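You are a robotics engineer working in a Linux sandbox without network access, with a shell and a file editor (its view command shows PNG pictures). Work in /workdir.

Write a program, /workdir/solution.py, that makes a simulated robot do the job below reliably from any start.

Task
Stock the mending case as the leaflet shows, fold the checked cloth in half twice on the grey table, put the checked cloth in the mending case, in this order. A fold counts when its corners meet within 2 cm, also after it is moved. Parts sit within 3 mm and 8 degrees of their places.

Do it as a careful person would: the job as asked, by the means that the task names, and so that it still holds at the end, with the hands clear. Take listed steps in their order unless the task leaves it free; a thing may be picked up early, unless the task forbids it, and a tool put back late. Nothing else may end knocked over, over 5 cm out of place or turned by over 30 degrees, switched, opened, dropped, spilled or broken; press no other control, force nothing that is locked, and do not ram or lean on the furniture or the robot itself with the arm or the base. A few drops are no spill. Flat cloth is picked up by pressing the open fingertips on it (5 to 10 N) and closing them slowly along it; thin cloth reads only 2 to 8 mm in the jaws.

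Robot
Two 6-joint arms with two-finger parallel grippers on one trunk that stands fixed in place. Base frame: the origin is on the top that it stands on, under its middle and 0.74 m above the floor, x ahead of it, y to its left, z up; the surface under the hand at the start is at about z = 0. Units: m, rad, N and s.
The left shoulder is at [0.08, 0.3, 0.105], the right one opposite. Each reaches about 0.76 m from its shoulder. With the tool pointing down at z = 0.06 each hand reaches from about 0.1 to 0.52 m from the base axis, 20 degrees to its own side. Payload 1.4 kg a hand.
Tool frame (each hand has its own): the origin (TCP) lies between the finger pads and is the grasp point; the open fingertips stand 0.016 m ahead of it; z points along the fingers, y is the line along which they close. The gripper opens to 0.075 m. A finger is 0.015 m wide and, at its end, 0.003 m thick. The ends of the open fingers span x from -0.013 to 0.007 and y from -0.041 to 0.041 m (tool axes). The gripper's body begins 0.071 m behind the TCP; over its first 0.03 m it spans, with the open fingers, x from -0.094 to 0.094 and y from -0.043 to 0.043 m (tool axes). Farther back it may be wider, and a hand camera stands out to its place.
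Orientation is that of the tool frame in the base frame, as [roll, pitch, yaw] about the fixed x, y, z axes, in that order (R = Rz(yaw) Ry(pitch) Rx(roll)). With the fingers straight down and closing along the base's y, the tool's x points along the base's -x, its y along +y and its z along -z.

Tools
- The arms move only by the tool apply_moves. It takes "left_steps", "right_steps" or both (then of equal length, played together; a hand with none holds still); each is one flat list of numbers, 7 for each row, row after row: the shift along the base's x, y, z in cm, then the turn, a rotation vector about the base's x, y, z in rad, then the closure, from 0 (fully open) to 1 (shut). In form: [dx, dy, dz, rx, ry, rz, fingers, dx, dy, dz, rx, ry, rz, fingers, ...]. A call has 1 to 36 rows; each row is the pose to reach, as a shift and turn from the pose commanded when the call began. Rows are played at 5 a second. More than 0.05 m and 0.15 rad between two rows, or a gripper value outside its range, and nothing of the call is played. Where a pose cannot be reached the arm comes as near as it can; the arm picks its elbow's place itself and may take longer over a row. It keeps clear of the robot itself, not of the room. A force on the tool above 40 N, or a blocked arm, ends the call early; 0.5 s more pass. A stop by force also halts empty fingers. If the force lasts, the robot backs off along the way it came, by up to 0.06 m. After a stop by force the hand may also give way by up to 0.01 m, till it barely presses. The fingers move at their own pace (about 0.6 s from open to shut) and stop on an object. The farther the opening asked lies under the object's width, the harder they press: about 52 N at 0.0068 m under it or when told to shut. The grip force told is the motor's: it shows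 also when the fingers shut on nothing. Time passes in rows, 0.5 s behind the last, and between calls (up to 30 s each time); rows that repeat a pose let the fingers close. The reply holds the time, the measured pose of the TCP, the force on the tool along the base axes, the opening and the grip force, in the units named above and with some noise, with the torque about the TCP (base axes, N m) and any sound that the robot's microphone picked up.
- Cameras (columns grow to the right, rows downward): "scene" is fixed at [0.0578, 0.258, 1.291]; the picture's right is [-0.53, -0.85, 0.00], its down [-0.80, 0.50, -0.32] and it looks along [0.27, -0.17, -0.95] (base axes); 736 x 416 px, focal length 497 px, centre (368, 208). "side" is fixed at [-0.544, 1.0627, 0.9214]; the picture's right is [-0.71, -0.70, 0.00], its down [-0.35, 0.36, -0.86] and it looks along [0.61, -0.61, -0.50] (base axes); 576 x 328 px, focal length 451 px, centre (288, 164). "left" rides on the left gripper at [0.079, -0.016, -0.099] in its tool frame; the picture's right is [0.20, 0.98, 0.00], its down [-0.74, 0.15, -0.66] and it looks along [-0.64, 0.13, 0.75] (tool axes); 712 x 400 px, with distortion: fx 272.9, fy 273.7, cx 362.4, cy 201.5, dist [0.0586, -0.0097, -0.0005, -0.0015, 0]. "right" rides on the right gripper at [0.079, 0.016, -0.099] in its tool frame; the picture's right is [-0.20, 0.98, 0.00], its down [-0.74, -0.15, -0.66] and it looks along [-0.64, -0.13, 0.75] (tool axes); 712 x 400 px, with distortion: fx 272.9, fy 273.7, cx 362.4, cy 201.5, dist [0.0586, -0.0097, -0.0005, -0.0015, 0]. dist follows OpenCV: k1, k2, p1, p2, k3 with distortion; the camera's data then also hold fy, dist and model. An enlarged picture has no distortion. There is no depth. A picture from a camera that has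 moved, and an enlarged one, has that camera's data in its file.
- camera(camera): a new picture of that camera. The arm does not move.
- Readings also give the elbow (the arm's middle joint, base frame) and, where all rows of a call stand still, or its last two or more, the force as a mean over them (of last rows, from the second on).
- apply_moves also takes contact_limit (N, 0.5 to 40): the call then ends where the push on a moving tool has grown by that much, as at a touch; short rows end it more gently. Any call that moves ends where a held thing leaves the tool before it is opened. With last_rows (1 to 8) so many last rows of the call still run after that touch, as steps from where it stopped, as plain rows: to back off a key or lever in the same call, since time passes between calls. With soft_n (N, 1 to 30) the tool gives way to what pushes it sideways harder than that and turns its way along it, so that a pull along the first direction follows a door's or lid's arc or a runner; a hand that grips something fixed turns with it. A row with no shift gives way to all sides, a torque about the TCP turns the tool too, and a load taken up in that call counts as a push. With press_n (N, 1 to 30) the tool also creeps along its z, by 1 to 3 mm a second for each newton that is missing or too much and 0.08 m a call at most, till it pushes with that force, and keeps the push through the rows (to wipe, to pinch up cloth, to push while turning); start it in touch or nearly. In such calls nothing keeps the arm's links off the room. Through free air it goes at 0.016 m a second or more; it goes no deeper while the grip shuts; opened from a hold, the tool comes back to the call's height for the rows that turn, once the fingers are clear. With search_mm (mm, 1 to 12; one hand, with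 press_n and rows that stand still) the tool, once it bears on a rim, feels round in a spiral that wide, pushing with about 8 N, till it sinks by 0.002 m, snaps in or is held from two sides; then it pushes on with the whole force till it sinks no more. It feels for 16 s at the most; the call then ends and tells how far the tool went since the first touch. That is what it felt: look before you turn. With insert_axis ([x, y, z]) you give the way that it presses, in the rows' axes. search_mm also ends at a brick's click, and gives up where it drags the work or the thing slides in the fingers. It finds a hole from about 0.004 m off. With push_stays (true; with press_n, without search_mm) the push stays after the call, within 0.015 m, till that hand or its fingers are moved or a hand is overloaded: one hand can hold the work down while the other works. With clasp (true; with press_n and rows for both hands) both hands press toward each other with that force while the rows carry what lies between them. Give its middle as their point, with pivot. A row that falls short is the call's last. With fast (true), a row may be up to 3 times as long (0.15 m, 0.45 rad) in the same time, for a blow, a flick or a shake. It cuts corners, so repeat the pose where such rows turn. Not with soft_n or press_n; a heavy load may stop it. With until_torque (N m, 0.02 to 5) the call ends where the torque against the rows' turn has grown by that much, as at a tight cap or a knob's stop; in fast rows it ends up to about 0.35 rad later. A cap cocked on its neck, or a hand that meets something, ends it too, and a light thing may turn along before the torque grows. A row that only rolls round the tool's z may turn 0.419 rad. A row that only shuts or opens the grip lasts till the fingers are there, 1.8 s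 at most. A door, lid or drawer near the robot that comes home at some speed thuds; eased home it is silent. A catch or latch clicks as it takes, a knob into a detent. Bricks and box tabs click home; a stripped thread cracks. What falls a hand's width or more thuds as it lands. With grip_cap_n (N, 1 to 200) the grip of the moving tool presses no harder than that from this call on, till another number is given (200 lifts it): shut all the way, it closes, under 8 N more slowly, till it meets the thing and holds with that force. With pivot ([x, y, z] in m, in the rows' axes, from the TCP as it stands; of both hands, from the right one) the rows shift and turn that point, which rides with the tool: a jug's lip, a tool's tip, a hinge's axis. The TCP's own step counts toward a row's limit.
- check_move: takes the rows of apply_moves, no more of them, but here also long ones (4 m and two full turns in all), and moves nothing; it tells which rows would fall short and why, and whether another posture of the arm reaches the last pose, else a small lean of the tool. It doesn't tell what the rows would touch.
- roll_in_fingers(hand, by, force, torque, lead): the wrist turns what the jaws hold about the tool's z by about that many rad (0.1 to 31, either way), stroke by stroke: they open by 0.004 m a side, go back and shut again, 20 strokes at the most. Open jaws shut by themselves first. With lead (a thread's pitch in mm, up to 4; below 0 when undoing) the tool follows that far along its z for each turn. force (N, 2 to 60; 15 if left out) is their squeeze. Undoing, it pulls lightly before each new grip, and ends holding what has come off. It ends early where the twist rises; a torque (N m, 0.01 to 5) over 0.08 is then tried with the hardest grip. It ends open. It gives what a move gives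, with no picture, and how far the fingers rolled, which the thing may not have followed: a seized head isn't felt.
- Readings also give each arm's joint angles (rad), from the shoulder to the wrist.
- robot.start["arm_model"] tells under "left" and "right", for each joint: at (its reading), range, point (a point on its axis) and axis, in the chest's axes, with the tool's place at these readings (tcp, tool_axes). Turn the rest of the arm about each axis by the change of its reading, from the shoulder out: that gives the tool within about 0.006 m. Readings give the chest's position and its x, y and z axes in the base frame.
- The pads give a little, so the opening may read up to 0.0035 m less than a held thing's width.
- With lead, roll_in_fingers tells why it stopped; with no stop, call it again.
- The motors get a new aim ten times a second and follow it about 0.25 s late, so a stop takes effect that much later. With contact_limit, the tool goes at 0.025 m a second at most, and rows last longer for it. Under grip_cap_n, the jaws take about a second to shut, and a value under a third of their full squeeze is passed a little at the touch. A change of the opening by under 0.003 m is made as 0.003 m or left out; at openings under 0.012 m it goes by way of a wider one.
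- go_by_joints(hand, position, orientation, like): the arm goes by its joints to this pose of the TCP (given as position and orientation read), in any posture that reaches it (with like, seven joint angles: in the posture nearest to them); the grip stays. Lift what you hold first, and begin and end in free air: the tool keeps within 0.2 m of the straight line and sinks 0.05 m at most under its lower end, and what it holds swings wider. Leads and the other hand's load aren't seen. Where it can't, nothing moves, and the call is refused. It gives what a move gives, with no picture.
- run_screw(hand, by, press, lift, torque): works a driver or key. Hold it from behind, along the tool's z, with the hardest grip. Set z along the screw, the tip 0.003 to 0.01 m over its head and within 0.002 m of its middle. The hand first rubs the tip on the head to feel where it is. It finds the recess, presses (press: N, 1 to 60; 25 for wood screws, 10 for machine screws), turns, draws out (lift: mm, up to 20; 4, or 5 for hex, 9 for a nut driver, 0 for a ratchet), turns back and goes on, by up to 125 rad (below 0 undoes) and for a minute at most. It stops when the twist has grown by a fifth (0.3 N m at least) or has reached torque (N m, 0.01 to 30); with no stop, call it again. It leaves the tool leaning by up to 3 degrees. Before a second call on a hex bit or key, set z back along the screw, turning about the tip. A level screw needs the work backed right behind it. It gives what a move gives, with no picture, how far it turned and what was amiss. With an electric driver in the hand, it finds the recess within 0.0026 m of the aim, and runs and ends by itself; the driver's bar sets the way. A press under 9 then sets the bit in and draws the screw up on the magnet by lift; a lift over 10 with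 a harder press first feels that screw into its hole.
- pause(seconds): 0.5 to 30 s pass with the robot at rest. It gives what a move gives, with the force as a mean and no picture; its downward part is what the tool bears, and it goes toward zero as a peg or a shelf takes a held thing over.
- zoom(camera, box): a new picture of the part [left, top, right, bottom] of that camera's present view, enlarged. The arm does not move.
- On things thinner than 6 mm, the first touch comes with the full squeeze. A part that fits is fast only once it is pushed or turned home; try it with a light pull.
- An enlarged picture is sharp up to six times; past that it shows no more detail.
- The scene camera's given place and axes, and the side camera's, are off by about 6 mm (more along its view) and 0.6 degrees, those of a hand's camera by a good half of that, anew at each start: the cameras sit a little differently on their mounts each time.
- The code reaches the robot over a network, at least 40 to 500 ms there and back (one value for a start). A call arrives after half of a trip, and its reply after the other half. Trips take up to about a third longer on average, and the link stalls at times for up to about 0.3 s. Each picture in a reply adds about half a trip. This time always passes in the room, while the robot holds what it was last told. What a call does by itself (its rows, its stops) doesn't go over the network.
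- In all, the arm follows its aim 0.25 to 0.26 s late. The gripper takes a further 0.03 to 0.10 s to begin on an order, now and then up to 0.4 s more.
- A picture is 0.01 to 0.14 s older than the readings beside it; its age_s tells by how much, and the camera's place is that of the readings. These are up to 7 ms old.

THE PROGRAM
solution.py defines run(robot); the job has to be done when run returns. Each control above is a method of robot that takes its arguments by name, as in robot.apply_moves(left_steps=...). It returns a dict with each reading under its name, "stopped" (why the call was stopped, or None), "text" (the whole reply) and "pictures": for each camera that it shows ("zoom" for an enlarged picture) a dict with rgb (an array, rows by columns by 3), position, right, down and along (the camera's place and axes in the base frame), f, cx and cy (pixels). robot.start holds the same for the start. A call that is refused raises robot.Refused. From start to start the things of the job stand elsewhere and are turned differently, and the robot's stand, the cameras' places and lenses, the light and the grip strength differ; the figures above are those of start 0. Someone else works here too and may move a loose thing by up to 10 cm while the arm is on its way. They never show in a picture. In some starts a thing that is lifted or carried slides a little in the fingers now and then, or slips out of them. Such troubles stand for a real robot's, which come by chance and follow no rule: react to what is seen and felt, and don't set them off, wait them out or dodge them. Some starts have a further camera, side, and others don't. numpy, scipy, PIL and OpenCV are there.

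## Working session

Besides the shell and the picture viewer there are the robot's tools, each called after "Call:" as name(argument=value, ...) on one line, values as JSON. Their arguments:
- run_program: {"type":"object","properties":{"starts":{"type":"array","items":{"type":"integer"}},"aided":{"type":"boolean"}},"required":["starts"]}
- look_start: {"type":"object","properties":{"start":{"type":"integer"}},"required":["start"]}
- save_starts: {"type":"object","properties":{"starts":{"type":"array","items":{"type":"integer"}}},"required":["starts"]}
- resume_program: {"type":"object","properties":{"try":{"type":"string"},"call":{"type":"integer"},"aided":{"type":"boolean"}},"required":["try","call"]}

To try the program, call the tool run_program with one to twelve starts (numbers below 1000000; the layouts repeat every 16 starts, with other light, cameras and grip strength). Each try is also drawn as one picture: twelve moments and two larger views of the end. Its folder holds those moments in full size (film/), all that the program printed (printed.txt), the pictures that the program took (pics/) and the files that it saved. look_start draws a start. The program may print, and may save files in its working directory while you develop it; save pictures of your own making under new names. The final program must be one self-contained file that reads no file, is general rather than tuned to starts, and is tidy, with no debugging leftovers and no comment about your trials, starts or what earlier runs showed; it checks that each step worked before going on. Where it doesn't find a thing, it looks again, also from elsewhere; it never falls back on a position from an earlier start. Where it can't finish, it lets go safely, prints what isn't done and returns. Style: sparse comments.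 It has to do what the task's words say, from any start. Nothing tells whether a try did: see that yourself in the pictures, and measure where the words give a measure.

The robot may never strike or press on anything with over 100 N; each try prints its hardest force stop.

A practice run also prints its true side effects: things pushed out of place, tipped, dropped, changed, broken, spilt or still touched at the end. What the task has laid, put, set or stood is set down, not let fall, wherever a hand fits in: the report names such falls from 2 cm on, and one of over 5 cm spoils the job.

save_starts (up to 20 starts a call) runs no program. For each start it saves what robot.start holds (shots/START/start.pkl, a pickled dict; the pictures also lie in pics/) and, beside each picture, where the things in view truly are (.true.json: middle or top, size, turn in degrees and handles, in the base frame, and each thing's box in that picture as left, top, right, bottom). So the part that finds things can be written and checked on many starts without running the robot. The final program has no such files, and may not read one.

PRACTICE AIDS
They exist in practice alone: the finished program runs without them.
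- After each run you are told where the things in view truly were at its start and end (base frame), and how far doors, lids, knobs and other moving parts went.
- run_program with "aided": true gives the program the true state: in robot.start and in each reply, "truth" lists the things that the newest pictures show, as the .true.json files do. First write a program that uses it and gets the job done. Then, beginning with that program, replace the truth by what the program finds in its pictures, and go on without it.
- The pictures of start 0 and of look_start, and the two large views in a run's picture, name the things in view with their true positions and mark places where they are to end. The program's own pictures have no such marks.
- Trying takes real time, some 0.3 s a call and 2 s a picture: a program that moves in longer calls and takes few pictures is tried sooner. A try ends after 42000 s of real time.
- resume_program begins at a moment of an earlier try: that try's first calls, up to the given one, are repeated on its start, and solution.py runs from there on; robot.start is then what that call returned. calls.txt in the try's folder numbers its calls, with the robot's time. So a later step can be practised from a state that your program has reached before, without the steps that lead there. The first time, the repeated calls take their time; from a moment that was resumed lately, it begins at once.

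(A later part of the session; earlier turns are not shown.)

View /workdir/v/a.png

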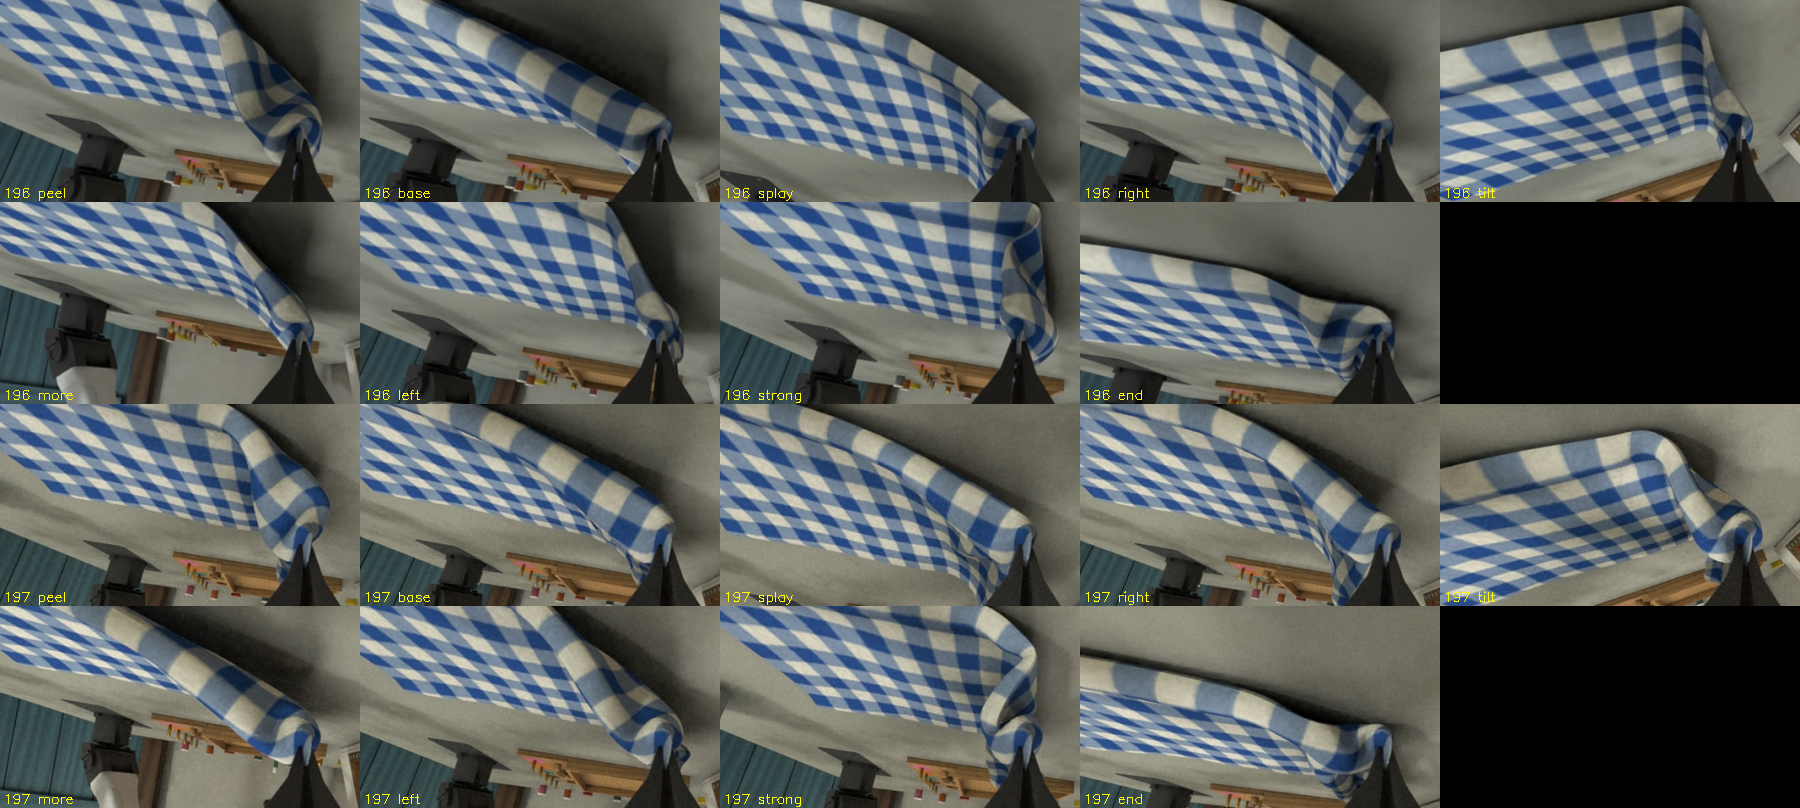

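```bash
cd /workdir && cat > x/c41.py <<'E'

def run(robot):
  try:
    f,rig,s=moment(robot); L,R=rig.arms
    def shot(tag): dev_now(rig,tag); L.look()
    s.splays[L]+=P.get('splay',0)
    s.go(*P['lift']); shot('lift')
    held = np.mean([*s.corners.values()], 0)
    s.square_up(held + (.28 - held[0]) / s.onward[0] * s.onward, s.onward)
    if not P.get('splay'): s.splays = dict(zip(s.arms, (.68, .44)))
    s.go(*P['high']); shot('high')
    s.splays = dict(zip(s.arms, (.68, .44)))
    s.go(*s.DOWN); shot('low')
  except Exception as e: dev('CRASH',repr(e),[(x.name,x.lineno) for x in traceback.extract_tb(e.__traceback__)])
E
echo "P=dict(lift=[(.033,.014,.5),(.048,.035,.5),(.085,.07,.5)],high=[(-.15,.13,.45),(-.17,.17,.4)])" > x/p.py; python3 build.py x/_st.py x/p.py x/c41.py
```

```text
2800 lines
```

Call:
resume_program(try="195_start2", call=153, aided=true)

```text
start 2: the program ran to its end; ended at 250 s after 12 calls; force stops 0; side effects: pressing cloth is still touched; picture: runs/198_start2/film.png
truly, at the start (base frame, m): cotton spool middle [0.306, -0.59, 0.017], turned 42.0 degrees; cotton spool middle [0.118, -0.582, 0.017], turned -128.0 degrees; cotton spool middle [0.396, -0.587, 0.017], turned -150.0 degrees; cotton spool middle [-0.015, -0.398, 0.017], turned 23.0 degrees; cotton spool middle [0.114, -0.524, 0.017], turned 66.0 degrees; pin pot middle [0.403, -0.642, 0.013], turned 72.0 degrees; thimble middle [0.24, -0.616, 0.011], turned 137.0 degrees; needle tube middle [0.537, -0.478, 0.031], turned -17.0 degrees; tape measure middle [0.127, -0.659, 0.008], turned 171.0 degrees; checked cloth middle [0.277, -0.04, 0.001], its own corners [[0.059, 0.07, 0.002], [0.166, -0.246, 0.001], [0.483, -0.146, 0.001],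 [0.377, 0.17, 0.001]], 100% lying open; grey table top [0.298, -0.17, 0.0], turned -90.0 degrees; mending case top [0.391, -0.392, 0.005], turned -90.0 degrees; mending case middle [0.348, -0.392, 0.017], turned -90.0 degrees; mending kit leaflet middle [0.613, -0.023, 0.143], turned -88.0 degrees
truly, at the end (base frame, m): cotton spool middle [0.306, -0.59, 0.017], turned 42.0 degrees; cotton spool middle [0.118, -0.582, 0.017], turned -128.0 degrees; cotton spool middle [0.396, -0.587, 0.017], turned -150.0 degrees; cotton spool middle [-0.015, -0.398, 0.017], turned 23.0 degrees; cotton spool middle [0.114, -0.524, 0.017], turned 66.0 degrees; pin pot middle [0.403, -0.642, 0.013], turned 72.0 degrees; thimble middle [0.24, -0.616, 0.011], turned 137.0 degrees; needle tube middle [0.537, -0.478, 0.031], turned -17.0 degrees; tape measure middle [0.127, -0.659, 0.008], turned 171.0 degrees; checked cloth middle [0.347, 0.018, 0.02], its own corners [[0.366, -0.06, 0.075], [0.252, -0.065, 0.001], [0.246, -0.069, 0.002], [0.358, -0.069, 0.094]], 32% lying open; grey table top [0.298, -0.17, 0.0], turned -90.0 degrees; mending case top [0.391, -0.392, 0.005], turned -90.0 degrees; mending kit leaflet middle [0.613, -0.023, 0.143], turned -88.0 degrees; mending case middle [0.348, -0.392, 0.017], turned -90.0 degrees
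```

Call:
resume_program(try="195_start401", call=136, aided=true)

```text
start 401: the program ran to its end; ended at 217 s after 12 calls; force stops 0; side effects: pressing cloth is still touched; picture: runs/199_start401/film.png
truly, at the start (base frame, m): cotton spool middle [0.13, -0.549, 0.017], turned 121.0 degrees; cotton spool middle [0.202, -0.575, 0.017], turned -163.0 degrees; cotton spool middle [0.37, -0.457, 0.017], turned -91.0 degrees; cotton spool middle [0.022, -0.419, 0.017], turned 75.0 degrees; cotton spool middle [0.473, -0.537, 0.017], turned 107.0 degrees; pin pot middle [0.28, -0.479, 0.013], turned 41.0 degrees; thimble middle [0.557, -0.437, 0.011], turned 62.0 degrees; needle tube middle [0.431, -0.588, 0.031], turned 64.0 degrees; tape measure middle [0.617, -0.387, 0.008], turned 70.0 degrees; checked cloth middle [0.334, 0.078, 0.001], its own corners [[0.124, 0.201, 0.002], [0.21, -0.121, 0.001], [0.533, -0.041, 0.001], [0.446, 0.281, 0.001]], 100% lying open; grey table top [0.298, -0.07, 0.0], turned -90.0 degrees; mending case top [0.391, -0.292, 0.005], turned -90.0 degrees; mending case middle [0.348, -0.292, 0.017], turned -90.0 degrees; mending kit leaflet middle [0.614, 0.014, 0.143], turned -91.0 degrees
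truly, at the end (base frame, m): cotton spool middle [0.13, -0.549, 0.017], turned 121.0 degrees; cotton spool middle [0.202, -0.575, 0.017], turned -163.0 degrees; cotton spool middle [0.37, -0.457, 0.017], turned -91.0 degrees; cotton spool middle [0.022, -0.419, 0.017], turned 75.0 degrees; cotton spool middle [0.473, -0.537, 0.017], turned 107.0 degrees; pin pot middle [0.28, -0.479, 0.013], turned 41.0 degrees; thimble middle [0.557, -0.437, 0.011], turned 62.0 degrees; needle tube middle [0.431, -0.588, 0.031], turned 64.0 degrees; tape measure middle [0.617, -0.387, 0.008], turned 70.0 degrees; checked cloth middle [0.354, 0.075, 0.021], its own corners [[0.379, 0.004, 0.074], [0.251, -0.006, 0.001], [0.248, -0.008, 0.002], [0.364, 0.008, 0.079]], 30% lying open; grey table top [0.298, -0.07, 0.0], turned -90.0 degrees; mending case top [0.391, -0.292, 0.005], turned -90.0 degrees; mending kit leaflet middle [0.614, 0.014, 0.143], turned -91.0 degrees; mending case middle [0.348, -0.292, 0.017], turned -90.0 degrees
```

```bash
cd /workdir && echo "P=dict(splay=-.3,lift=[(.033,.014,.6),(.048,.035,.6),(.085,.07,.6),(.13,.13,.5)],high=[(-.1,.17,.45),(-.17,.17,.4)])" > x/p.py; python3 build.py x/_st.py x/p.py x/c41.py
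```

```text
2800 lines
```

Call:
resume_program(try="195_start2", call=153, aided=true)

```text
start 2: the program ran to its end; ended at 253 s after 13 calls; force stops 0; side effects: pressing cloth is still touched; picture: runs/200_start2/film.png
truly, at the start (base frame, m): cotton spool middle [0.306, -0.59, 0.017], turned 42.0 degrees; cotton spool middle [0.118, -0.582, 0.017], turned -128.0 degrees; cotton spool middle [0.396, -0.587, 0.017], turned -150.0 degrees; cotton spool middle [-0.015, -0.398, 0.017], turned 23.0 degrees; cotton spool middle [0.114, -0.524, 0.017], turned 66.0 degrees; pin pot middle [0.403, -0.642, 0.013], turned 72.0 degrees; thimble middle [0.24, -0.616, 0.011], turned 137.0 degrees; needle tube middle [0.537, -0.478, 0.031], turned -17.0 degrees; tape measure middle [0.127, -0.659, 0.008], turned 171.0 degrees; checked cloth middle [0.277, -0.04, 0.001], its own corners [[0.059, 0.07, 0.002], [0.166, -0.246, 0.001], [0.483, -0.146, 0.001], [0.377, 0.17, 0.001]], 100% lying open; grey table top [0.298, -0.17, 0.0], turned -90.0 degrees; mending case top [0.391, -0.392, 0.005], turned -90.0 degrees; mending case middle [0.348, -0.392, 0.017], turned -90.0 degrees; mending kit leaflet middle [0.613, -0.023, 0.143], turned -88.0 degrees
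truly, at the end (base frame, m): cotton spool middle [0.306, -0.59, 0.017], turned 42.0 degrees; cotton spool middle [0.118, -0.582, 0.017], turned -128.0 degrees; cotton spool middle [0.396, -0.587, 0.017], turned -150.0 degrees; cotton spool middle [-0.015, -0.398, 0.017], turned 23.0 degrees; cotton spool middle [0.114, -0.524, 0.017], turned 66.0 degrees; pin pot middle [0.403, -0.642, 0.013], turned 72.0 degrees; thimble middle [0.24, -0.616, 0.011], turned 137.0 degrees; needle tube middle [0.537, -0.478, 0.031], turned -17.0 degrees; tape measure middle [0.127, -0.659, 0.008], turned 171.0 degrees; checked cloth middle [0.349, 0.01, 0.02], its own corners [[0.366, -0.059, 0.074], [0.256, -0.08, 0.001], [0.251, -0.084, 0.002], [0.358, -0.069, 0.091]], 32% lying open; grey table top [0.298, -0.17, 0.0], turned -90.0 degrees; mending case top [0.391, -0.392, 0.005], turned -90.0 degrees; mending kit leaflet middle [0.613, -0.023, 0.143], turned -88.0 degrees; mending case middle [0.348, -0.392, 0.017], turned -90.0 degrees
```

Call:
resume_program(try="195_start401", call=136, aided=true)

```text
start 401: the program ran to its end; ended at 219 s after 13 calls; force stops 0; side effects: pressing cloth is still touched; picture: runs/201_start401/film.png
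truly, at the start (base frame, m): cotton spool middle [0.13, -0.549, 0.017], turned 121.0 degrees; cotton spool middle [0.202, -0.575, 0.017], turned -163.0 degrees; cotton spool middle [0.37, -0.457, 0.017], turned -91.0 degrees; cotton spool middle [0.022, -0.419, 0.017], turned 75.0 degrees; cotton spool middle [0.473, -0.537, 0.017], turned 107.0 degrees; pin pot middle [0.28, -0.479, 0.013], turned 41.0 degrees; thimble middle [0.557, -0.437, 0.011], turned 62.0 degrees; needle tube middle [0.431, -0.588, 0.031], turned 64.0 degrees; tape measure middle [0.617, -0.387, 0.008], turned 70.0 degrees; checked cloth middle [0.334, 0.078, 0.001], its own corners [[0.124, 0.201, 0.002], [0.21, -0.121, 0.001], [0.533, -0.041, 0.001], [0.446, 0.281, 0.001]], 100% lying open; grey table top [0.298, -0.07, 0.0], turned -90.0 degrees; mending case top [0.391, -0.292, 0.005], turned -90.0 degrees; mending case middle [0.348, -0.292, 0.017], turned -90.0 degrees; mending kit leaflet middle [0.614, 0.014, 0.143], turned -91.0 degrees
truly, at the end (base frame, m): cotton spool middle [0.13, -0.549, 0.017], turned 121.0 degrees; cotton spool middle [0.202, -0.575, 0.017], turned -163.0 degrees; cotton spool middle [0.37, -0.457, 0.017], turned -91.0 degrees; cotton spool middle [0.022, -0.419, 0.017], turned 75.0 degrees; cotton spool middle [0.473, -0.537, 0.017], turned 107.0 degrees; pin pot middle [0.28, -0.479, 0.013], turned 41.0 degrees; thimble middle [0.557, -0.437, 0.011], turned 62.0 degrees; needle tube middle [0.431, -0.588, 0.031], turned 64.0 degrees; tape measure middle [0.617, -0.387, 0.008], turned 70.0 degrees; checked cloth middle [0.356, 0.075, 0.02], its own corners [[0.38, 0.005, 0.075], [0.256, -0.008, 0.001], [0.253, -0.01, 0.002], [0.365, 0.007, 0.08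]], 30% lying open; grey table top [0.298, -0.07, 0.0], turned -90.0 degrees; mending case top [0.391, -0.292, 0.005], turned -90.0 degrees; mending kit leaflet middle [0.614, 0.014, 0.143], turned -91.0 degrees; mending case middle [0.348, -0.292, 0.017], turned -90.0 degrees
```

```bash
cd /workdir; for r in $(ls runs | tail -4); do ./lg $r | cut -c1-130; done; python3 t187.py '19[89]|20[01]' left 6
```

```text
3 238s KEY 195/2
5 242s now lift 393,-31,75 138,-66,1 133,-69,2 384,-43,88 | 364,89,75 390,-9,73
8 245s now high 454,-25,176 260,-42,1 255,-48,2 442,-35,191 | 442,103,173 452,-8,173
11 250s now low 372,-36,75 259,-42,1 253,-47,2 365,-45,94 | 360,93,78 369,-14,76
3 205s KEY 195/401
5 209s now lift 384,12,83 133,-14,1 130,-16,2 376,5,74 | 371,128,73 377,29,71
8 212s now high 458,9,188 253,-10,1 250,-12,2 446,4,182 | 447,134,173 449,26,176
11 216s now low 380,-1,74 252,-10,1 249,-12,2 365,3,79 | 364,131,79 366,26,74
3 238s KEY 195/2
6 245s now lift 343,-38,125 142,-68,1 137,-72,2 334,-49,141 | 317,93,126 339,-17,126
9 248s now high 460,-31,176 264,-57,1 259,-61,2 450,-42,191 | 439,101,173 456,-10,176
12 252s now low 372,-35,74 263,-57,1 258,-61,2 365,-45,91 | 360,93,78 370,-13,74
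3 205s KEY 195/401
6 211s now lift 340,3,137 133,-14,1 130,-16,2 330,-2,130 | 322,131,129 330,22,127
9 215s now high 462,4,185 257,-12,1 254,-14,2 451,-2,178 | 448,132,177 451,23,175
12 219s now low 381,0,75 257,-12,1 254,-14,2 366,2,80 | 365,131,80 367,26,74
```

View /workdir/v/a.png

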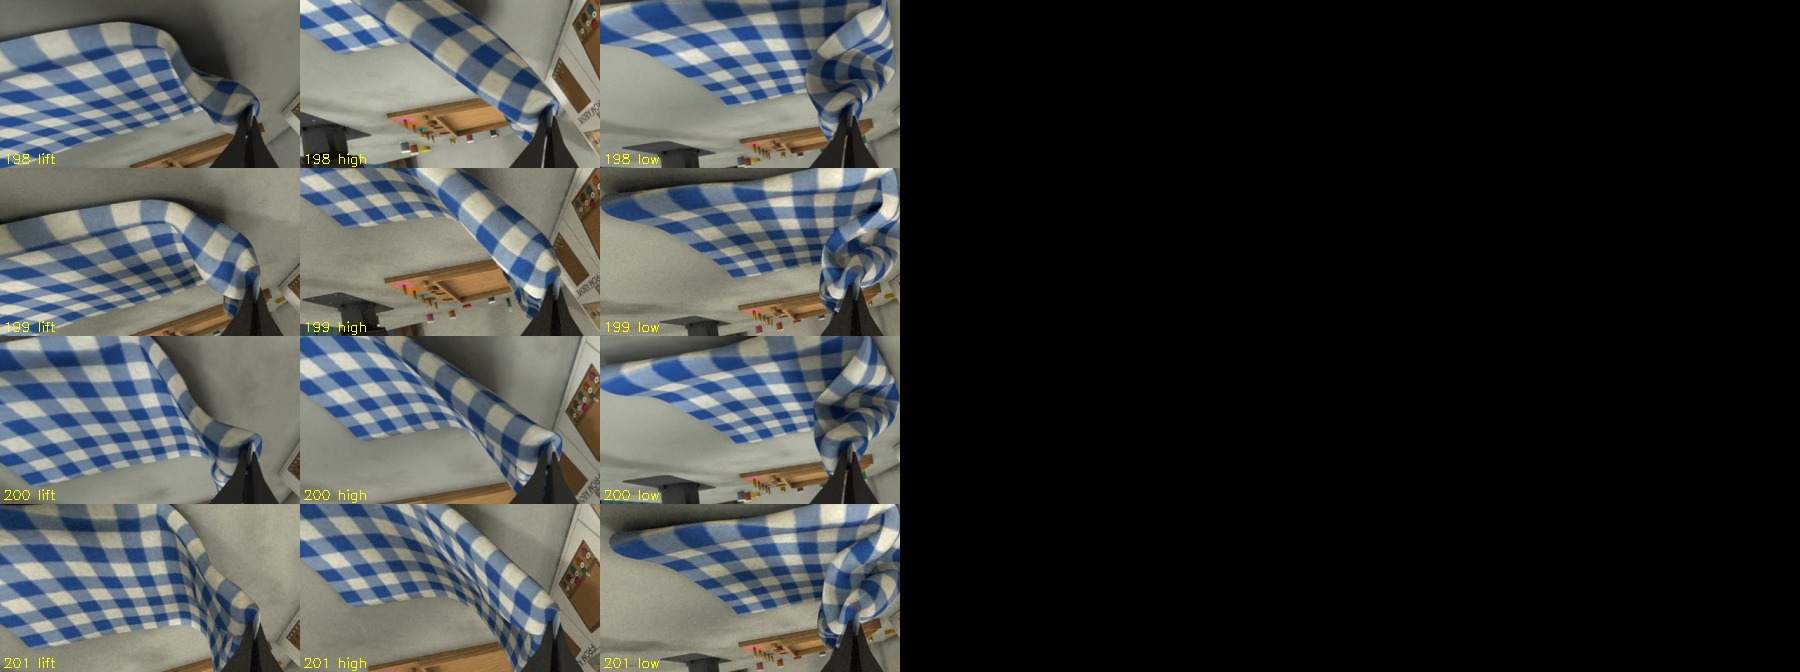

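```bash
cd /workdir && cat > t188.py <<'E'
import sys,re,os
from devlib import *
cols=[]
for name in sorted(os.listdir('runs')):
    if not re.match(sys.argv[1],name): continue
    T_=open(f'runs/{name}/log.txt').read(); T_=T_[:T_.index('STATE fold2')]
    top=float(re.findall(r'cloth sheet .*\| max \d+ (\S+)',T_)[-1])*1000
    V=[v for v in runviews(name) if v['camera']=='left']; col=[]
    for tag,box in (('pressed',(.33,.2,.36)),('shut',(.35,.2,.3)),('checked',(.3,.15,.35)),('low',(.25,0,.45))):
        n0=int(re.findall(rf'(\d+) \d+s +now {tag}',T_)[-1]); v=[v for v in V if v['n']>n0][0]
        im=cv2.imread(v['file']); h,w=im.shape[:2]; x,y,s=box; im=im[int(y*h):int(y*h+s*w*.7),int(x*w):int((x+s)*w)]
        im=cv2.resize(im,(300,210),interpolation=cv2.INTER_CUBIC); im=np.clip(im*(190/np.percentile(im,97)),0,255).astype(np.uint8)
        cv2.putText(im,f"{name.replace('_start','/')} {tag} z{top:.0f}",(3,12),0,.42,(0,255,255),1); col.append(im)
    cols.append((top,np.vstack(col)))
cols=[c[1] for c in sorted(cols,key=lambda c:c[0])]
cv2.imwrite('v/a.png',np.hstack(cols))
E
python3 t188.py '195_start(414|6|0|2|400|401)$'
```

```text
(no output)
```

View /workdir/v/a.png

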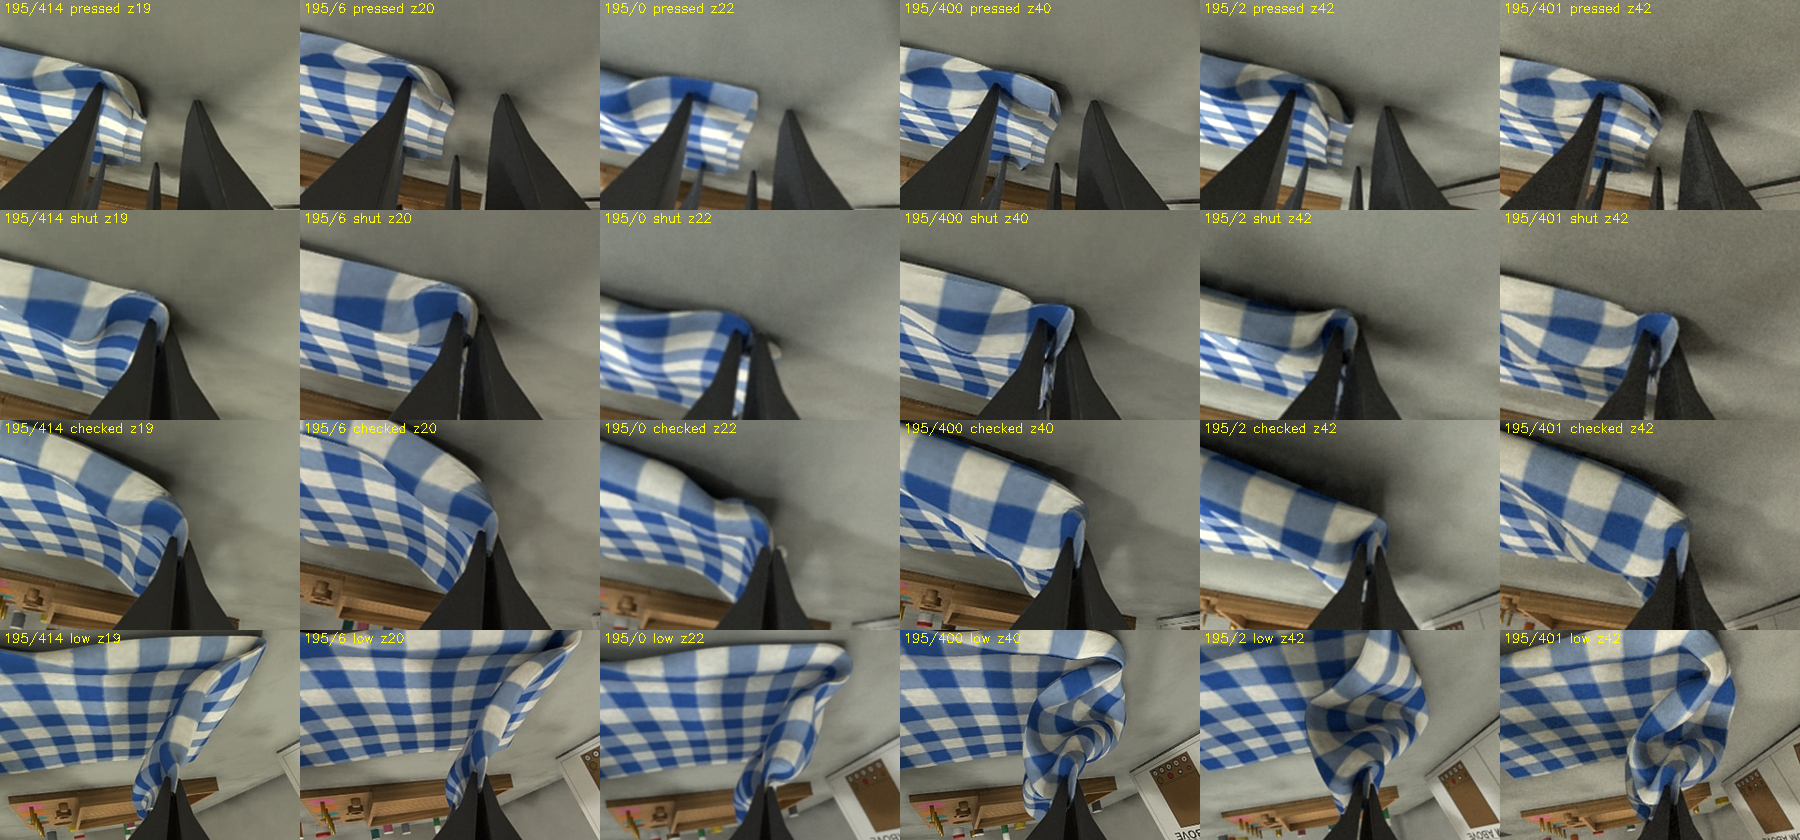

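```bash
cd /workdir && cat > x/c42.py <<'E'

def run(robot):
  try:
    f,rig,s=moment(robot); L,R=rig.arms
    def shot(tag): dev_now(rig,tag); L.look(); dev('yawL',heading(L.tool[:3,1]),'gap',L.gap*1000,R.gap*1000)
    def left(o,h,t,splay=None,yaw=0):
        s.splays[L]=splay or s.splays[L]; tool=s.tool(L,o,h,t); return at_tip(tip(tool),rot(yaw*Z)@tool[:3,:3])
    for step in P:
        if step=='square':
            held = np.mean([*s.corners.values()], 0); s.square_up(held + (.28 - held[0]) / s.onward[0] * s.onward, s.onward)
        elif step=='right': s.splays[R]=.44
        elif isinstance(step,str): shot(step)
        else: rig.carry({L:[left(*x) for x in step],R:[s.tool(R,*x[:3]) for x in step]})
  except Exception as e: dev('CRASH',repr(e),[(x.name,x.lineno) for x in traceback.extract_tb(e.__traceback__)])
E
cat > x/p.py <<'E'
P=[[(.03,.035,0),(.03,.08,0)],'square','right',[(-.17,.12,.1,.68),(-.17,.17,.2)],'high',[(-.12,.175,.3),(-.06,.15,.4)],'over',[(-.06,.15,.4,.68,.6)],'yaw',
   [(-.14,.15,.3,.68,.6),(-.185,.115,.3,.68,.6)],'back',[(-.15,.112,.35,.68,.6),(-.11,.095,.35,.68,.4)],'mid',[(-.085,.075,.35)],'low']
E
python3 build.py x/_st.py x/p.py x/c42.py
```

```text
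2801 lines
```

Call:
resume_program(try="195_start2", call=153, aided=true)

```text
start 2: the program ran to its end; ended at 258 s after 22 calls; force stops 0; side effects: pressing cloth is still touched; picture: runs/202_start2/film.png
truly, at the start (base frame, m): cotton spool middle [0.306, -0.59, 0.017], turned 42.0 degrees; cotton spool middle [0.118, -0.582, 0.017], turned -128.0 degrees; cotton spool middle [0.396, -0.587, 0.017], turned -150.0 degrees; cotton spool middle [-0.015, -0.398, 0.017], turned 23.0 degrees; cotton spool middle [0.114, -0.524, 0.017], turned 66.0 degrees; pin pot middle [0.403, -0.642, 0.013], turned 72.0 degrees; thimble middle [0.24, -0.616, 0.011], turned 137.0 degrees; needle tube middle [0.537, -0.478, 0.031], turned -17.0 degrees; tape measure middle [0.127, -0.659, 0.008], turned 171.0 degrees; checked cloth middle [0.277, -0.04, 0.001], its own corners [[0.059, 0.07, 0.002], [0.166, -0.246, 0.001], [0.483, -0.146, 0.001], [0.377, 0.17, 0.001]], 100% lying open; grey table top [0.298, -0.17, 0.0], turned -90.0 degrees; mending case top [0.391, -0.392, 0.005], turned -90.0 degrees; mending case middle [0.348, -0.392, 0.017], turned -90.0 degrees; mending kit leaflet middle [0.613, -0.023, 0.143], turned -88.0 degrees
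truly, at the end (base frame, m): cotton spool middle [0.306, -0.59, 0.017], turned 42.0 degrees; cotton spool middle [0.118, -0.582, 0.017], turned -128.0 degrees; cotton spool middle [0.396, -0.587, 0.017], turned -150.0 degrees; cotton spool middle [-0.015, -0.398, 0.017], turned 23.0 degrees; cotton spool middle [0.114, -0.524, 0.017], turned 66.0 degrees; pin pot middle [0.403, -0.642, 0.013], turned 72.0 degrees; thimble middle [0.24, -0.616, 0.011], turned 137.0 degrees; needle tube middle [0.537, -0.478, 0.031], turned -17.0 degrees; tape measure middle [0.127, -0.659, 0.008], turned 171.0 degrees; checked cloth middle [0.343, 0.016, 0.019], its own corners [[0.366, -0.061, 0.073], [0.257, -0.074, 0.001], [0.252, -0.079, 0.002], [0.358, -0.071, 0.09]], 31% lying open; grey table top [0.298, -0.17, 0.0], turned -90.0 degrees; mending case top [0.391, -0.392, 0.005], turned -90.0 degrees; mending kit leaflet middle [0.613, -0.023, 0.143], turned -88.0 degrees; mending case middle [0.348, -0.392, 0.017], turned -90.0 degrees
```

Call:
resume_program(try="195_start401", call=136, aided=true)

```text
start 401: the program ran to its end; ended at 224 s after 22 calls; force stops 0; side effects: pressing cloth is still touched; picture: runs/203_start401/film.png
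truly, at the start (base frame, m): cotton spool middle [0.13, -0.549, 0.017], turned 121.0 degrees; cotton spool middle [0.202, -0.575, 0.017], turned -163.0 degrees; cotton spool middle [0.37, -0.457, 0.017], turned -91.0 degrees; cotton spool middle [0.022, -0.419, 0.017], turned 75.0 degrees; cotton spool middle [0.473, -0.537, 0.017], turned 107.0 degrees; pin pot middle [0.28, -0.479, 0.013], turned 41.0 degrees; thimble middle [0.557, -0.437, 0.011], turned 62.0 degrees; needle tube middle [0.431, -0.588, 0.031], turned 64.0 degrees; tape measure middle [0.617, -0.387, 0.008], turned 70.0 degrees; checked cloth middle [0.334, 0.078, 0.001], its own corners [[0.124, 0.201, 0.002], [0.21, -0.121, 0.001], [0.533, -0.041, 0.001], [0.446, 0.281, 0.001]], 100% lying open; grey table top [0.298, -0.07, 0.0], turned -90.0 degrees; mending case top [0.391, -0.292, 0.005], turned -90.0 degrees; mending case middle [0.348, -0.292, 0.017], turned -90.0 degrees; mending kit leaflet middle [0.614, 0.014, 0.143], turned -91.0 degrees
truly, at the end (base frame, m): cotton spool middle [0.13, -0.549, 0.017], turned 121.0 degrees; cotton spool middle [0.202, -0.575, 0.017], turned -163.0 degrees; cotton spool middle [0.37, -0.457, 0.017], turned -91.0 degrees; cotton spool middle [0.022, -0.419, 0.017], turned 75.0 degrees; cotton spool middle [0.473, -0.537, 0.017], turned 107.0 degrees; pin pot middle [0.28, -0.479, 0.013], turned 41.0 degrees; thimble middle [0.557, -0.437, 0.011], turned 62.0 degrees; needle tube middle [0.431, -0.588, 0.031], turned 64.0 degrees; tape measure middle [0.617, -0.387, 0.008], turned 70.0 degrees; checked cloth middle [0.351, 0.075, 0.021], its own corners [[0.38, 0.005, 0.076], [0.256, -0.018, 0.001], [0.254, -0.021, 0.002], [0.364, 0.006, 0.079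]], 31% lying open; grey table top [0.298, -0.07, 0.0], turned -90.0 degrees; mending case top [0.391, -0.292, 0.005], turned -90.0 degrees; mending kit leaflet middle [0.614, 0.014, 0.143], turned -91.0 degrees; mending case middle [0.348, -0.292, 0.017], turned -90.0 degrees
```

```bash
cd /workdir && cat > x/p.py <<'E'
P=[[(.033,.014,.5,.4),(.048,.035,.5,.4,.15),(.085,.07,.5,.4,.3),(.13,.13,.4,.45,.5)],'lift','square',[(-.1,.17,.4,.45,.5),(-.17,.17,.4,.45,.5)],'high',
   [(-.13,.17,.3,.5,.5)],'hang',[(-.185,.115,.3,.55,.5)],'back','right',[(-.15,.112,.35,.6,.5),(-.11,.095,.35,.68,.3)],'mid',[(-.085,.075,.35)],'low']
E
python3 build.py x/_st.py x/p.py x/c42.py
```

```text
2801 lines
```

Call:
resume_program(try="195_start2", call=153, aided=true)

```text
start 2: the program ran to its end; ended at 257 s after 22 calls; force stops 0; side effects: pressing cloth is still touched; picture: runs/204_start2/film.png
truly, at the start (base frame, m): cotton spool middle [0.306, -0.59, 0.017], turned 42.0 degrees; cotton spool middle [0.118, -0.582, 0.017], turned -128.0 degrees; cotton spool middle [0.396, -0.587, 0.017], turned -150.0 degrees; cotton spool middle [-0.015, -0.398, 0.017], turned 23.0 degrees; cotton spool middle [0.114, -0.524, 0.017], turned 66.0 degrees; pin pot middle [0.403, -0.642, 0.013], turned 72.0 degrees; thimble middle [0.24, -0.616, 0.011], turned 137.0 degrees; needle tube middle [0.537, -0.478, 0.031], turned -17.0 degrees; tape measure middle [0.127, -0.659, 0.008], turned 171.0 degrees; checked cloth middle [0.277, -0.04, 0.001], its own corners [[0.059, 0.07, 0.002], [0.166, -0.246, 0.001], [0.483, -0.146, 0.001], [0.377, 0.17, 0.001]], 100% lying open; grey table top [0.298, -0.17, 0.0], turned -90.0 degrees; mending case top [0.391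, -0.392, 0.005], turned -90.0 degrees; mending case middle [0.348, -0.392, 0.017], turned -90.0 degrees; mending kit leaflet middle [0.613, -0.023, 0.143], turned -88.0 degrees
truly, at the end (base frame, m): cotton spool middle [0.306, -0.59, 0.017], turned 42.0 degrees; cotton spool middle [0.118, -0.582, 0.017], turned -128.0 degrees; cotton spool middle [0.396, -0.587, 0.017], turned -150.0 degrees; cotton spool middle [-0.015, -0.398, 0.017], turned 23.0 degrees; cotton spool middle [0.114, -0.524, 0.017], turned 66.0 degrees; pin pot middle [0.403, -0.642, 0.013], turned 72.0 degrees; thimble middle [0.24, -0.616, 0.011], turned 137.0 degrees; needle tube middle [0.537, -0.478, 0.031], turned -17.0 degrees; tape measure middle [0.127, -0.659, 0.008], turned 171.0 degrees; checked cloth middle [0.36, 0.0, 0.017], its own corners [[0.366, -0.061, 0.072], [0.28, -0.106, 0.001], [0.272, -0.113, 0.001], [0.364, -0.068, 0.093]], 34% lying open; grey table top [0.298, -0.17, 0.0], turned -90.0 degrees; mending case top [0.391, -0.392, 0.005], turned -90.0 degrees; mending kit leaflet middle [0.613, -0.023, 0.143], turned -88.0 degrees; mending case middle [0.348, -0.392, 0.017], turned -90.0 degrees
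```

Call:
resume_program(try="195_start401", call=136, aided=true)

```text
start 401: the program ran to its end; ended at 224 s after 22 calls; force stops 0; side effects: pressing cloth is still touched; picture: runs/205_start401/film.png
truly, at the start (base frame, m): cotton spool middle [0.13, -0.549, 0.017], turned 121.0 degrees; cotton spool middle [0.202, -0.575, 0.017], turned -163.0 degrees; cotton spool middle [0.37, -0.457, 0.017], turned -91.0 degrees; cotton spool middle [0.022, -0.419, 0.017], turned 75.0 degrees; cotton spool middle [0.473, -0.537, 0.017], turned 107.0 degrees; pin pot middle [0.28, -0.479, 0.013], turned 41.0 degrees; thimble middle [0.557, -0.437, 0.011], turned 62.0 degrees; needle tube middle [0.431, -0.588, 0.031], turned 64.0 degrees; tape measure middle [0.617, -0.387, 0.008], turned 70.0 degrees; checked cloth middle [0.334, 0.078, 0.001], its own corners [[0.124, 0.201, 0.002], [0.21, -0.121, 0.001], [0.533, -0.041, 0.001], [0.446, 0.281, 0.001]], 100% lying open; grey table top [0.298, -0.07, 0.0], turned -90.0 degrees; mending case top [0.391, -0.292, 0.005], turned -90.0 degrees; mending case middle [0.348, -0.292, 0.017], turned -90.0 degrees; mending kit leaflet middle [0.614, 0.014, 0.143], turned -91.0 degrees
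truly, at the end (base frame, m): cotton spool middle [0.13, -0.549, 0.017], turned 121.0 degrees; cotton spool middle [0.202, -0.575, 0.017], turned -163.0 degrees; cotton spool middle [0.37, -0.457, 0.017], turned -91.0 degrees; cotton spool middle [0.022, -0.419, 0.017], turned 75.0 degrees; cotton spool middle [0.473, -0.537, 0.017], turned 107.0 degrees; pin pot middle [0.28, -0.479, 0.013], turned 41.0 degrees; thimble middle [0.557, -0.437, 0.011], turned 62.0 degrees; needle tube middle [0.431, -0.588, 0.031], turned 64.0 degrees; tape measure middle [0.617, -0.387, 0.008], turned 70.0 degrees; checked cloth middle [0.369, 0.067, 0.021], its own corners [[0.38, 0.003, 0.074], [0.283, -0.026, 0.001], [0.28, -0.029, 0.002], [0.365, 0.006, 0.079]], 29% lying open; grey table top [0.298, -0.07, 0.0], turned -90.0 degrees; mending case top [0.391, -0.292, 0.005], turned -90.0 degrees; mending kit leaflet middle [0.614, 0.014, 0.143], turned -91.0 degrees; mending case middle [0.348, -0.292, 0.017], turned -90.0 degrees
```

```bash
cd /workdir; for r in $(ls runs | tail -4); do ./lg $r | grep -E "low|CRASH|high" | cut -c1-130; done; ./lg 205_start401 yawL; python3 t187.py '20[2-5]' left 6
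```

```text
6 243s now high 460,-26,162 261,-51,1 256,-57,2 451,-36,179 | 444,101,165 455,-6,162
21 257s now low 372,-37,74 264,-51,1 259,-56,2 365,-48,90 | 365,92,80 369,-15,75
6 210s now high 462,7,173 253,-22,1 251,-25,2 450,3,170 | 447,133,165 451,26,165
21 224s now low 381,0,76 257,-22,1 255,-25,2 365,1,79 | 367,131,83 366,25,73
9 248s now high 478,-37,179 276,-84,1 267,-90,1 467,-50,198 | 425,98,171 471,-17,183
21 257s now low 372,-37,72 287,-83,1 279,-90,1 371,-44,93 | 361,95,76 368,-15,74
9 214s now high 476,-4,193 284,-30,1 281,-33,2 464,-8,187 | 437,125,180 464,17,184
21 224s now low 381,-2,74 284,-30,1 281,-33,2 366,1,79 | 369,131,82 366,25,73
7 211s yawL 0.4306 gap 2.3 2.3
10 214s yawL 0.4544 gap 2.3 2.3
13 216s yawL 0.4583 gap 2.3 2.3
16 219s yawL 0.5053 gap 2.3 2.3
19 222s yawL 0.3249 gap 2.3 2.3
22 224s yawL 0.0286 gap 2.5 2.3
```

View /workdir/v/a.png

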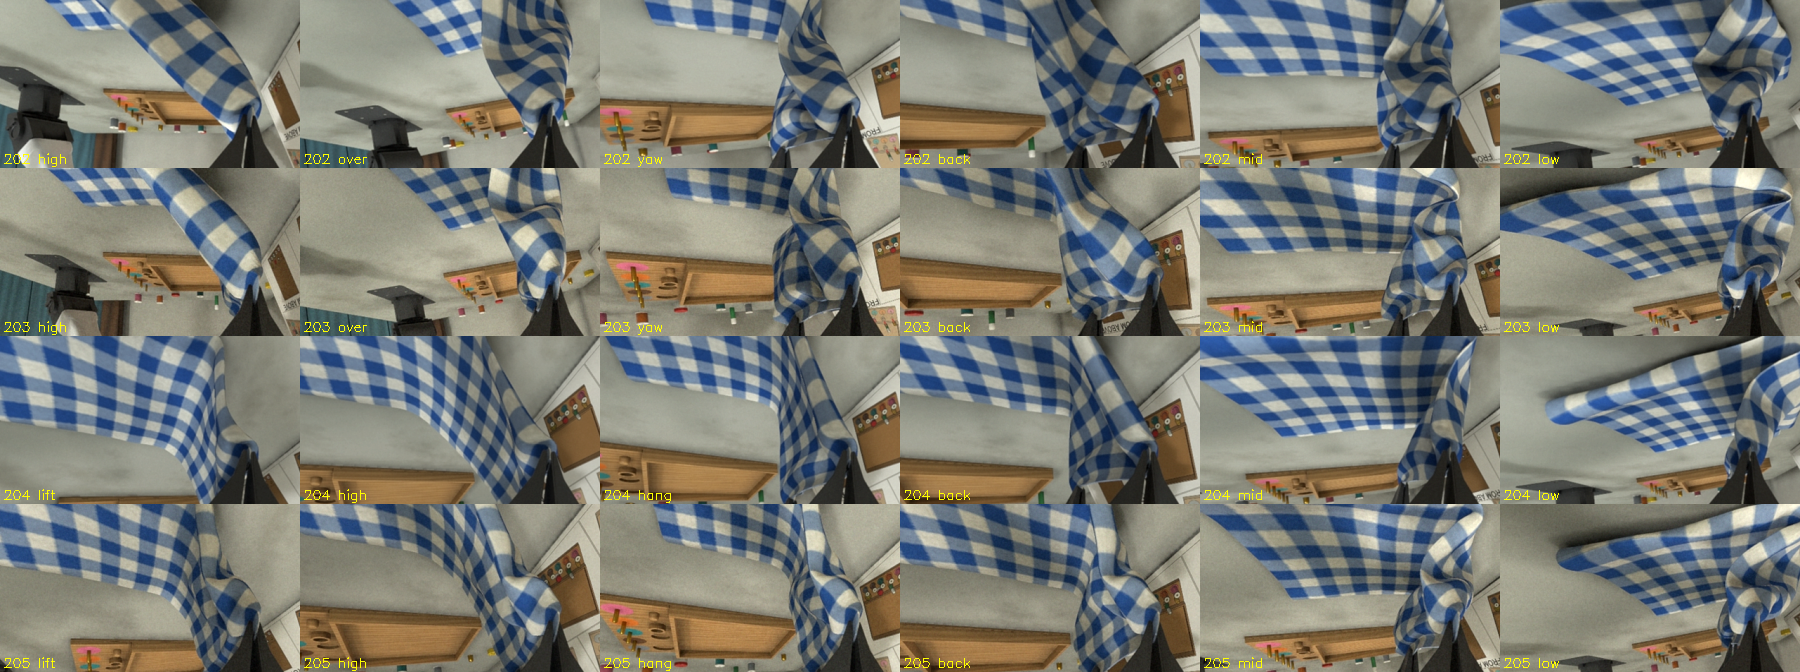

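```bash
cd /workdir
cat > t189.py <<'E'
from devlib import *
import re,os
out=[]
for name in sorted(os.listdir('runs')):
    if not re.match(sys.argv[1],name) or not os.path.exists(f'runs/{name}/log.txt'): continue
    T_=open(f'runs/{name}/log.txt').read()
    if 'STATE fold2' not in T_ or 'STATE ready2' not in T_: continue
    T_=T_[:T_.index('STATE fold2')]; t=T_[T_.index('STATE ready2'):]
    w=re.findall(r'NOTE width (\S+)',t)
    post=re.findall(r'cloth sheet .*\| (.*) \| max (\d+) (\S+)',T_)[-1]
    def P(tag,k=0):
        L=re.findall(rf'now {tag} (.*)',t)
        return np.array([[float(x) for x in w.split(',')] for w in L[k].replace('|','').split()]) if L else None
    p=P('pressed'); s=P('shut')
    if p is None or not w or s is None: continue
    b=unit(flat(p[0]+p[3]-p[1]-p[2])); a=np.cross(Z,b); mid=(p[0]+p[3])/2
    G=re.findall(r'GAP (\S+) (\S+)|(left hand\): the held)',t); gl=0 if G[0][2] else float(G[0][0])
    miss=gl<1.5
    out.append((name.replace('_start','/'),float(w[0]),(p[4]-mid)@a,(mid-p[4])@b,(p[4]-s[4])@b,gl,miss,float(post[2])*1000 if len(G)==1 else np.nan,int(post[1])))
A=np.array([o[1:] for o in out],float); print(len(A))
print('misses'); [print(o[0],np.round(o[1:],1)) for o in out if o[6]]
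print('shallow'); [print(o[0],np.round(o[1:],1)) for o in out if o[3]<10.5 and not o[6]]
im=np.full((600,900,3),255,np.uint8)
for o in A:
    c=(0,0,0) if o[5] else (180,180,180) if np.isnan(o[6]) else (0,0,255) if o[6]>=29 else (0,160,0)
    cv2.circle(im,(int(20+(o[1]-135)*20),int(560-o[2]*22)),5,c,-1); cv2.circle(im,(int(470+(o[0]-142)*18),int(560-o[2]*22)),5,c,-1)
for d in range(0,26,5): cv2.putText(im,str(d),(0,560-d*22),0,.4,0)
for x in range(135,156,5): cv2.putText(im,str(x),(10+(x-135)*20,590),0,.4,0)
for x in range(145,166,5): cv2.putText(im,'w'+str(x),(460+(x-142)*18,590),0,.4,0)
cv2.imwrite('v/a.png',im)
E
python3 t189.py '179|18[0-9]|19[0-35]'
```

```text
137
misses
195/404 [159.  158.3  17.2  -3.    0.    1.    nan  22. ]
195/415 [161.5 154.8  15.5  15.8   0.    1.    nan  12. ]
shallow
179/93 [145.5 154.5  10.4   9.    1.9   0.   22.   16. ]
180/405 [149.5 143.   10.4  14.5   2.8   0.   24.   15. ]
180/408 [149.4 143.8   7.3  17.1   2.6   0.   23.   13. ]
180/415 [161.6 149.1   8.8  17.9   2.7   0.   30.   22. ]
181/408 [146.8 142.6   7.3  11.1   1.7   0.    nan  22. ]
181/414 [157.  148.5  -8.1  14.1   2.7   0.   25.   29. ]
183/0 [156.4 146.9  -5.8  14.1   2.2   0.   24.   26. ]
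183/414 [148.6 139.9  -4.8  19.1   3.    0.   24.   21. ]
189/533 [149.3 140.8  10.1  12.3   1.9   0.   29.   21. ]
191/536 [147.9 143.1   3.3  19.    2.8   0.   23.   25. ]
192/0 [152.  141.7  10.2  13.6   2.4   0.   21.   17. ]
192/408 [145.2 144.2   8.7  17.7   2.6   0.   19.   12. ]
193/0 [155.9 142.6  10.1  12.6   3.1   0.   40.   23. ]
193/13 [146.6 142.5   9.3  15.    2.8   0.   23.   15. ]
193/414 [148.8 141.5   9.9  10.1   1.9   0.   36.   19. ]
195/13 [146.6 148.7  10.5  17.1   2.2   0.   28.   21. ]
195/405 [147.  139.2  10.2  14.1   2.8   0.   31.   25. ]
195/406 [147.6 142.6   8.2  16.9   2.9   0.   23.   11. ]
195/414 [148.3 146.8  10.1  17.1   2.2   0.   19.   14. ]
195/6 [148.2 144.1   8.9  14.8   2.2   0.   20.   15. ]
```

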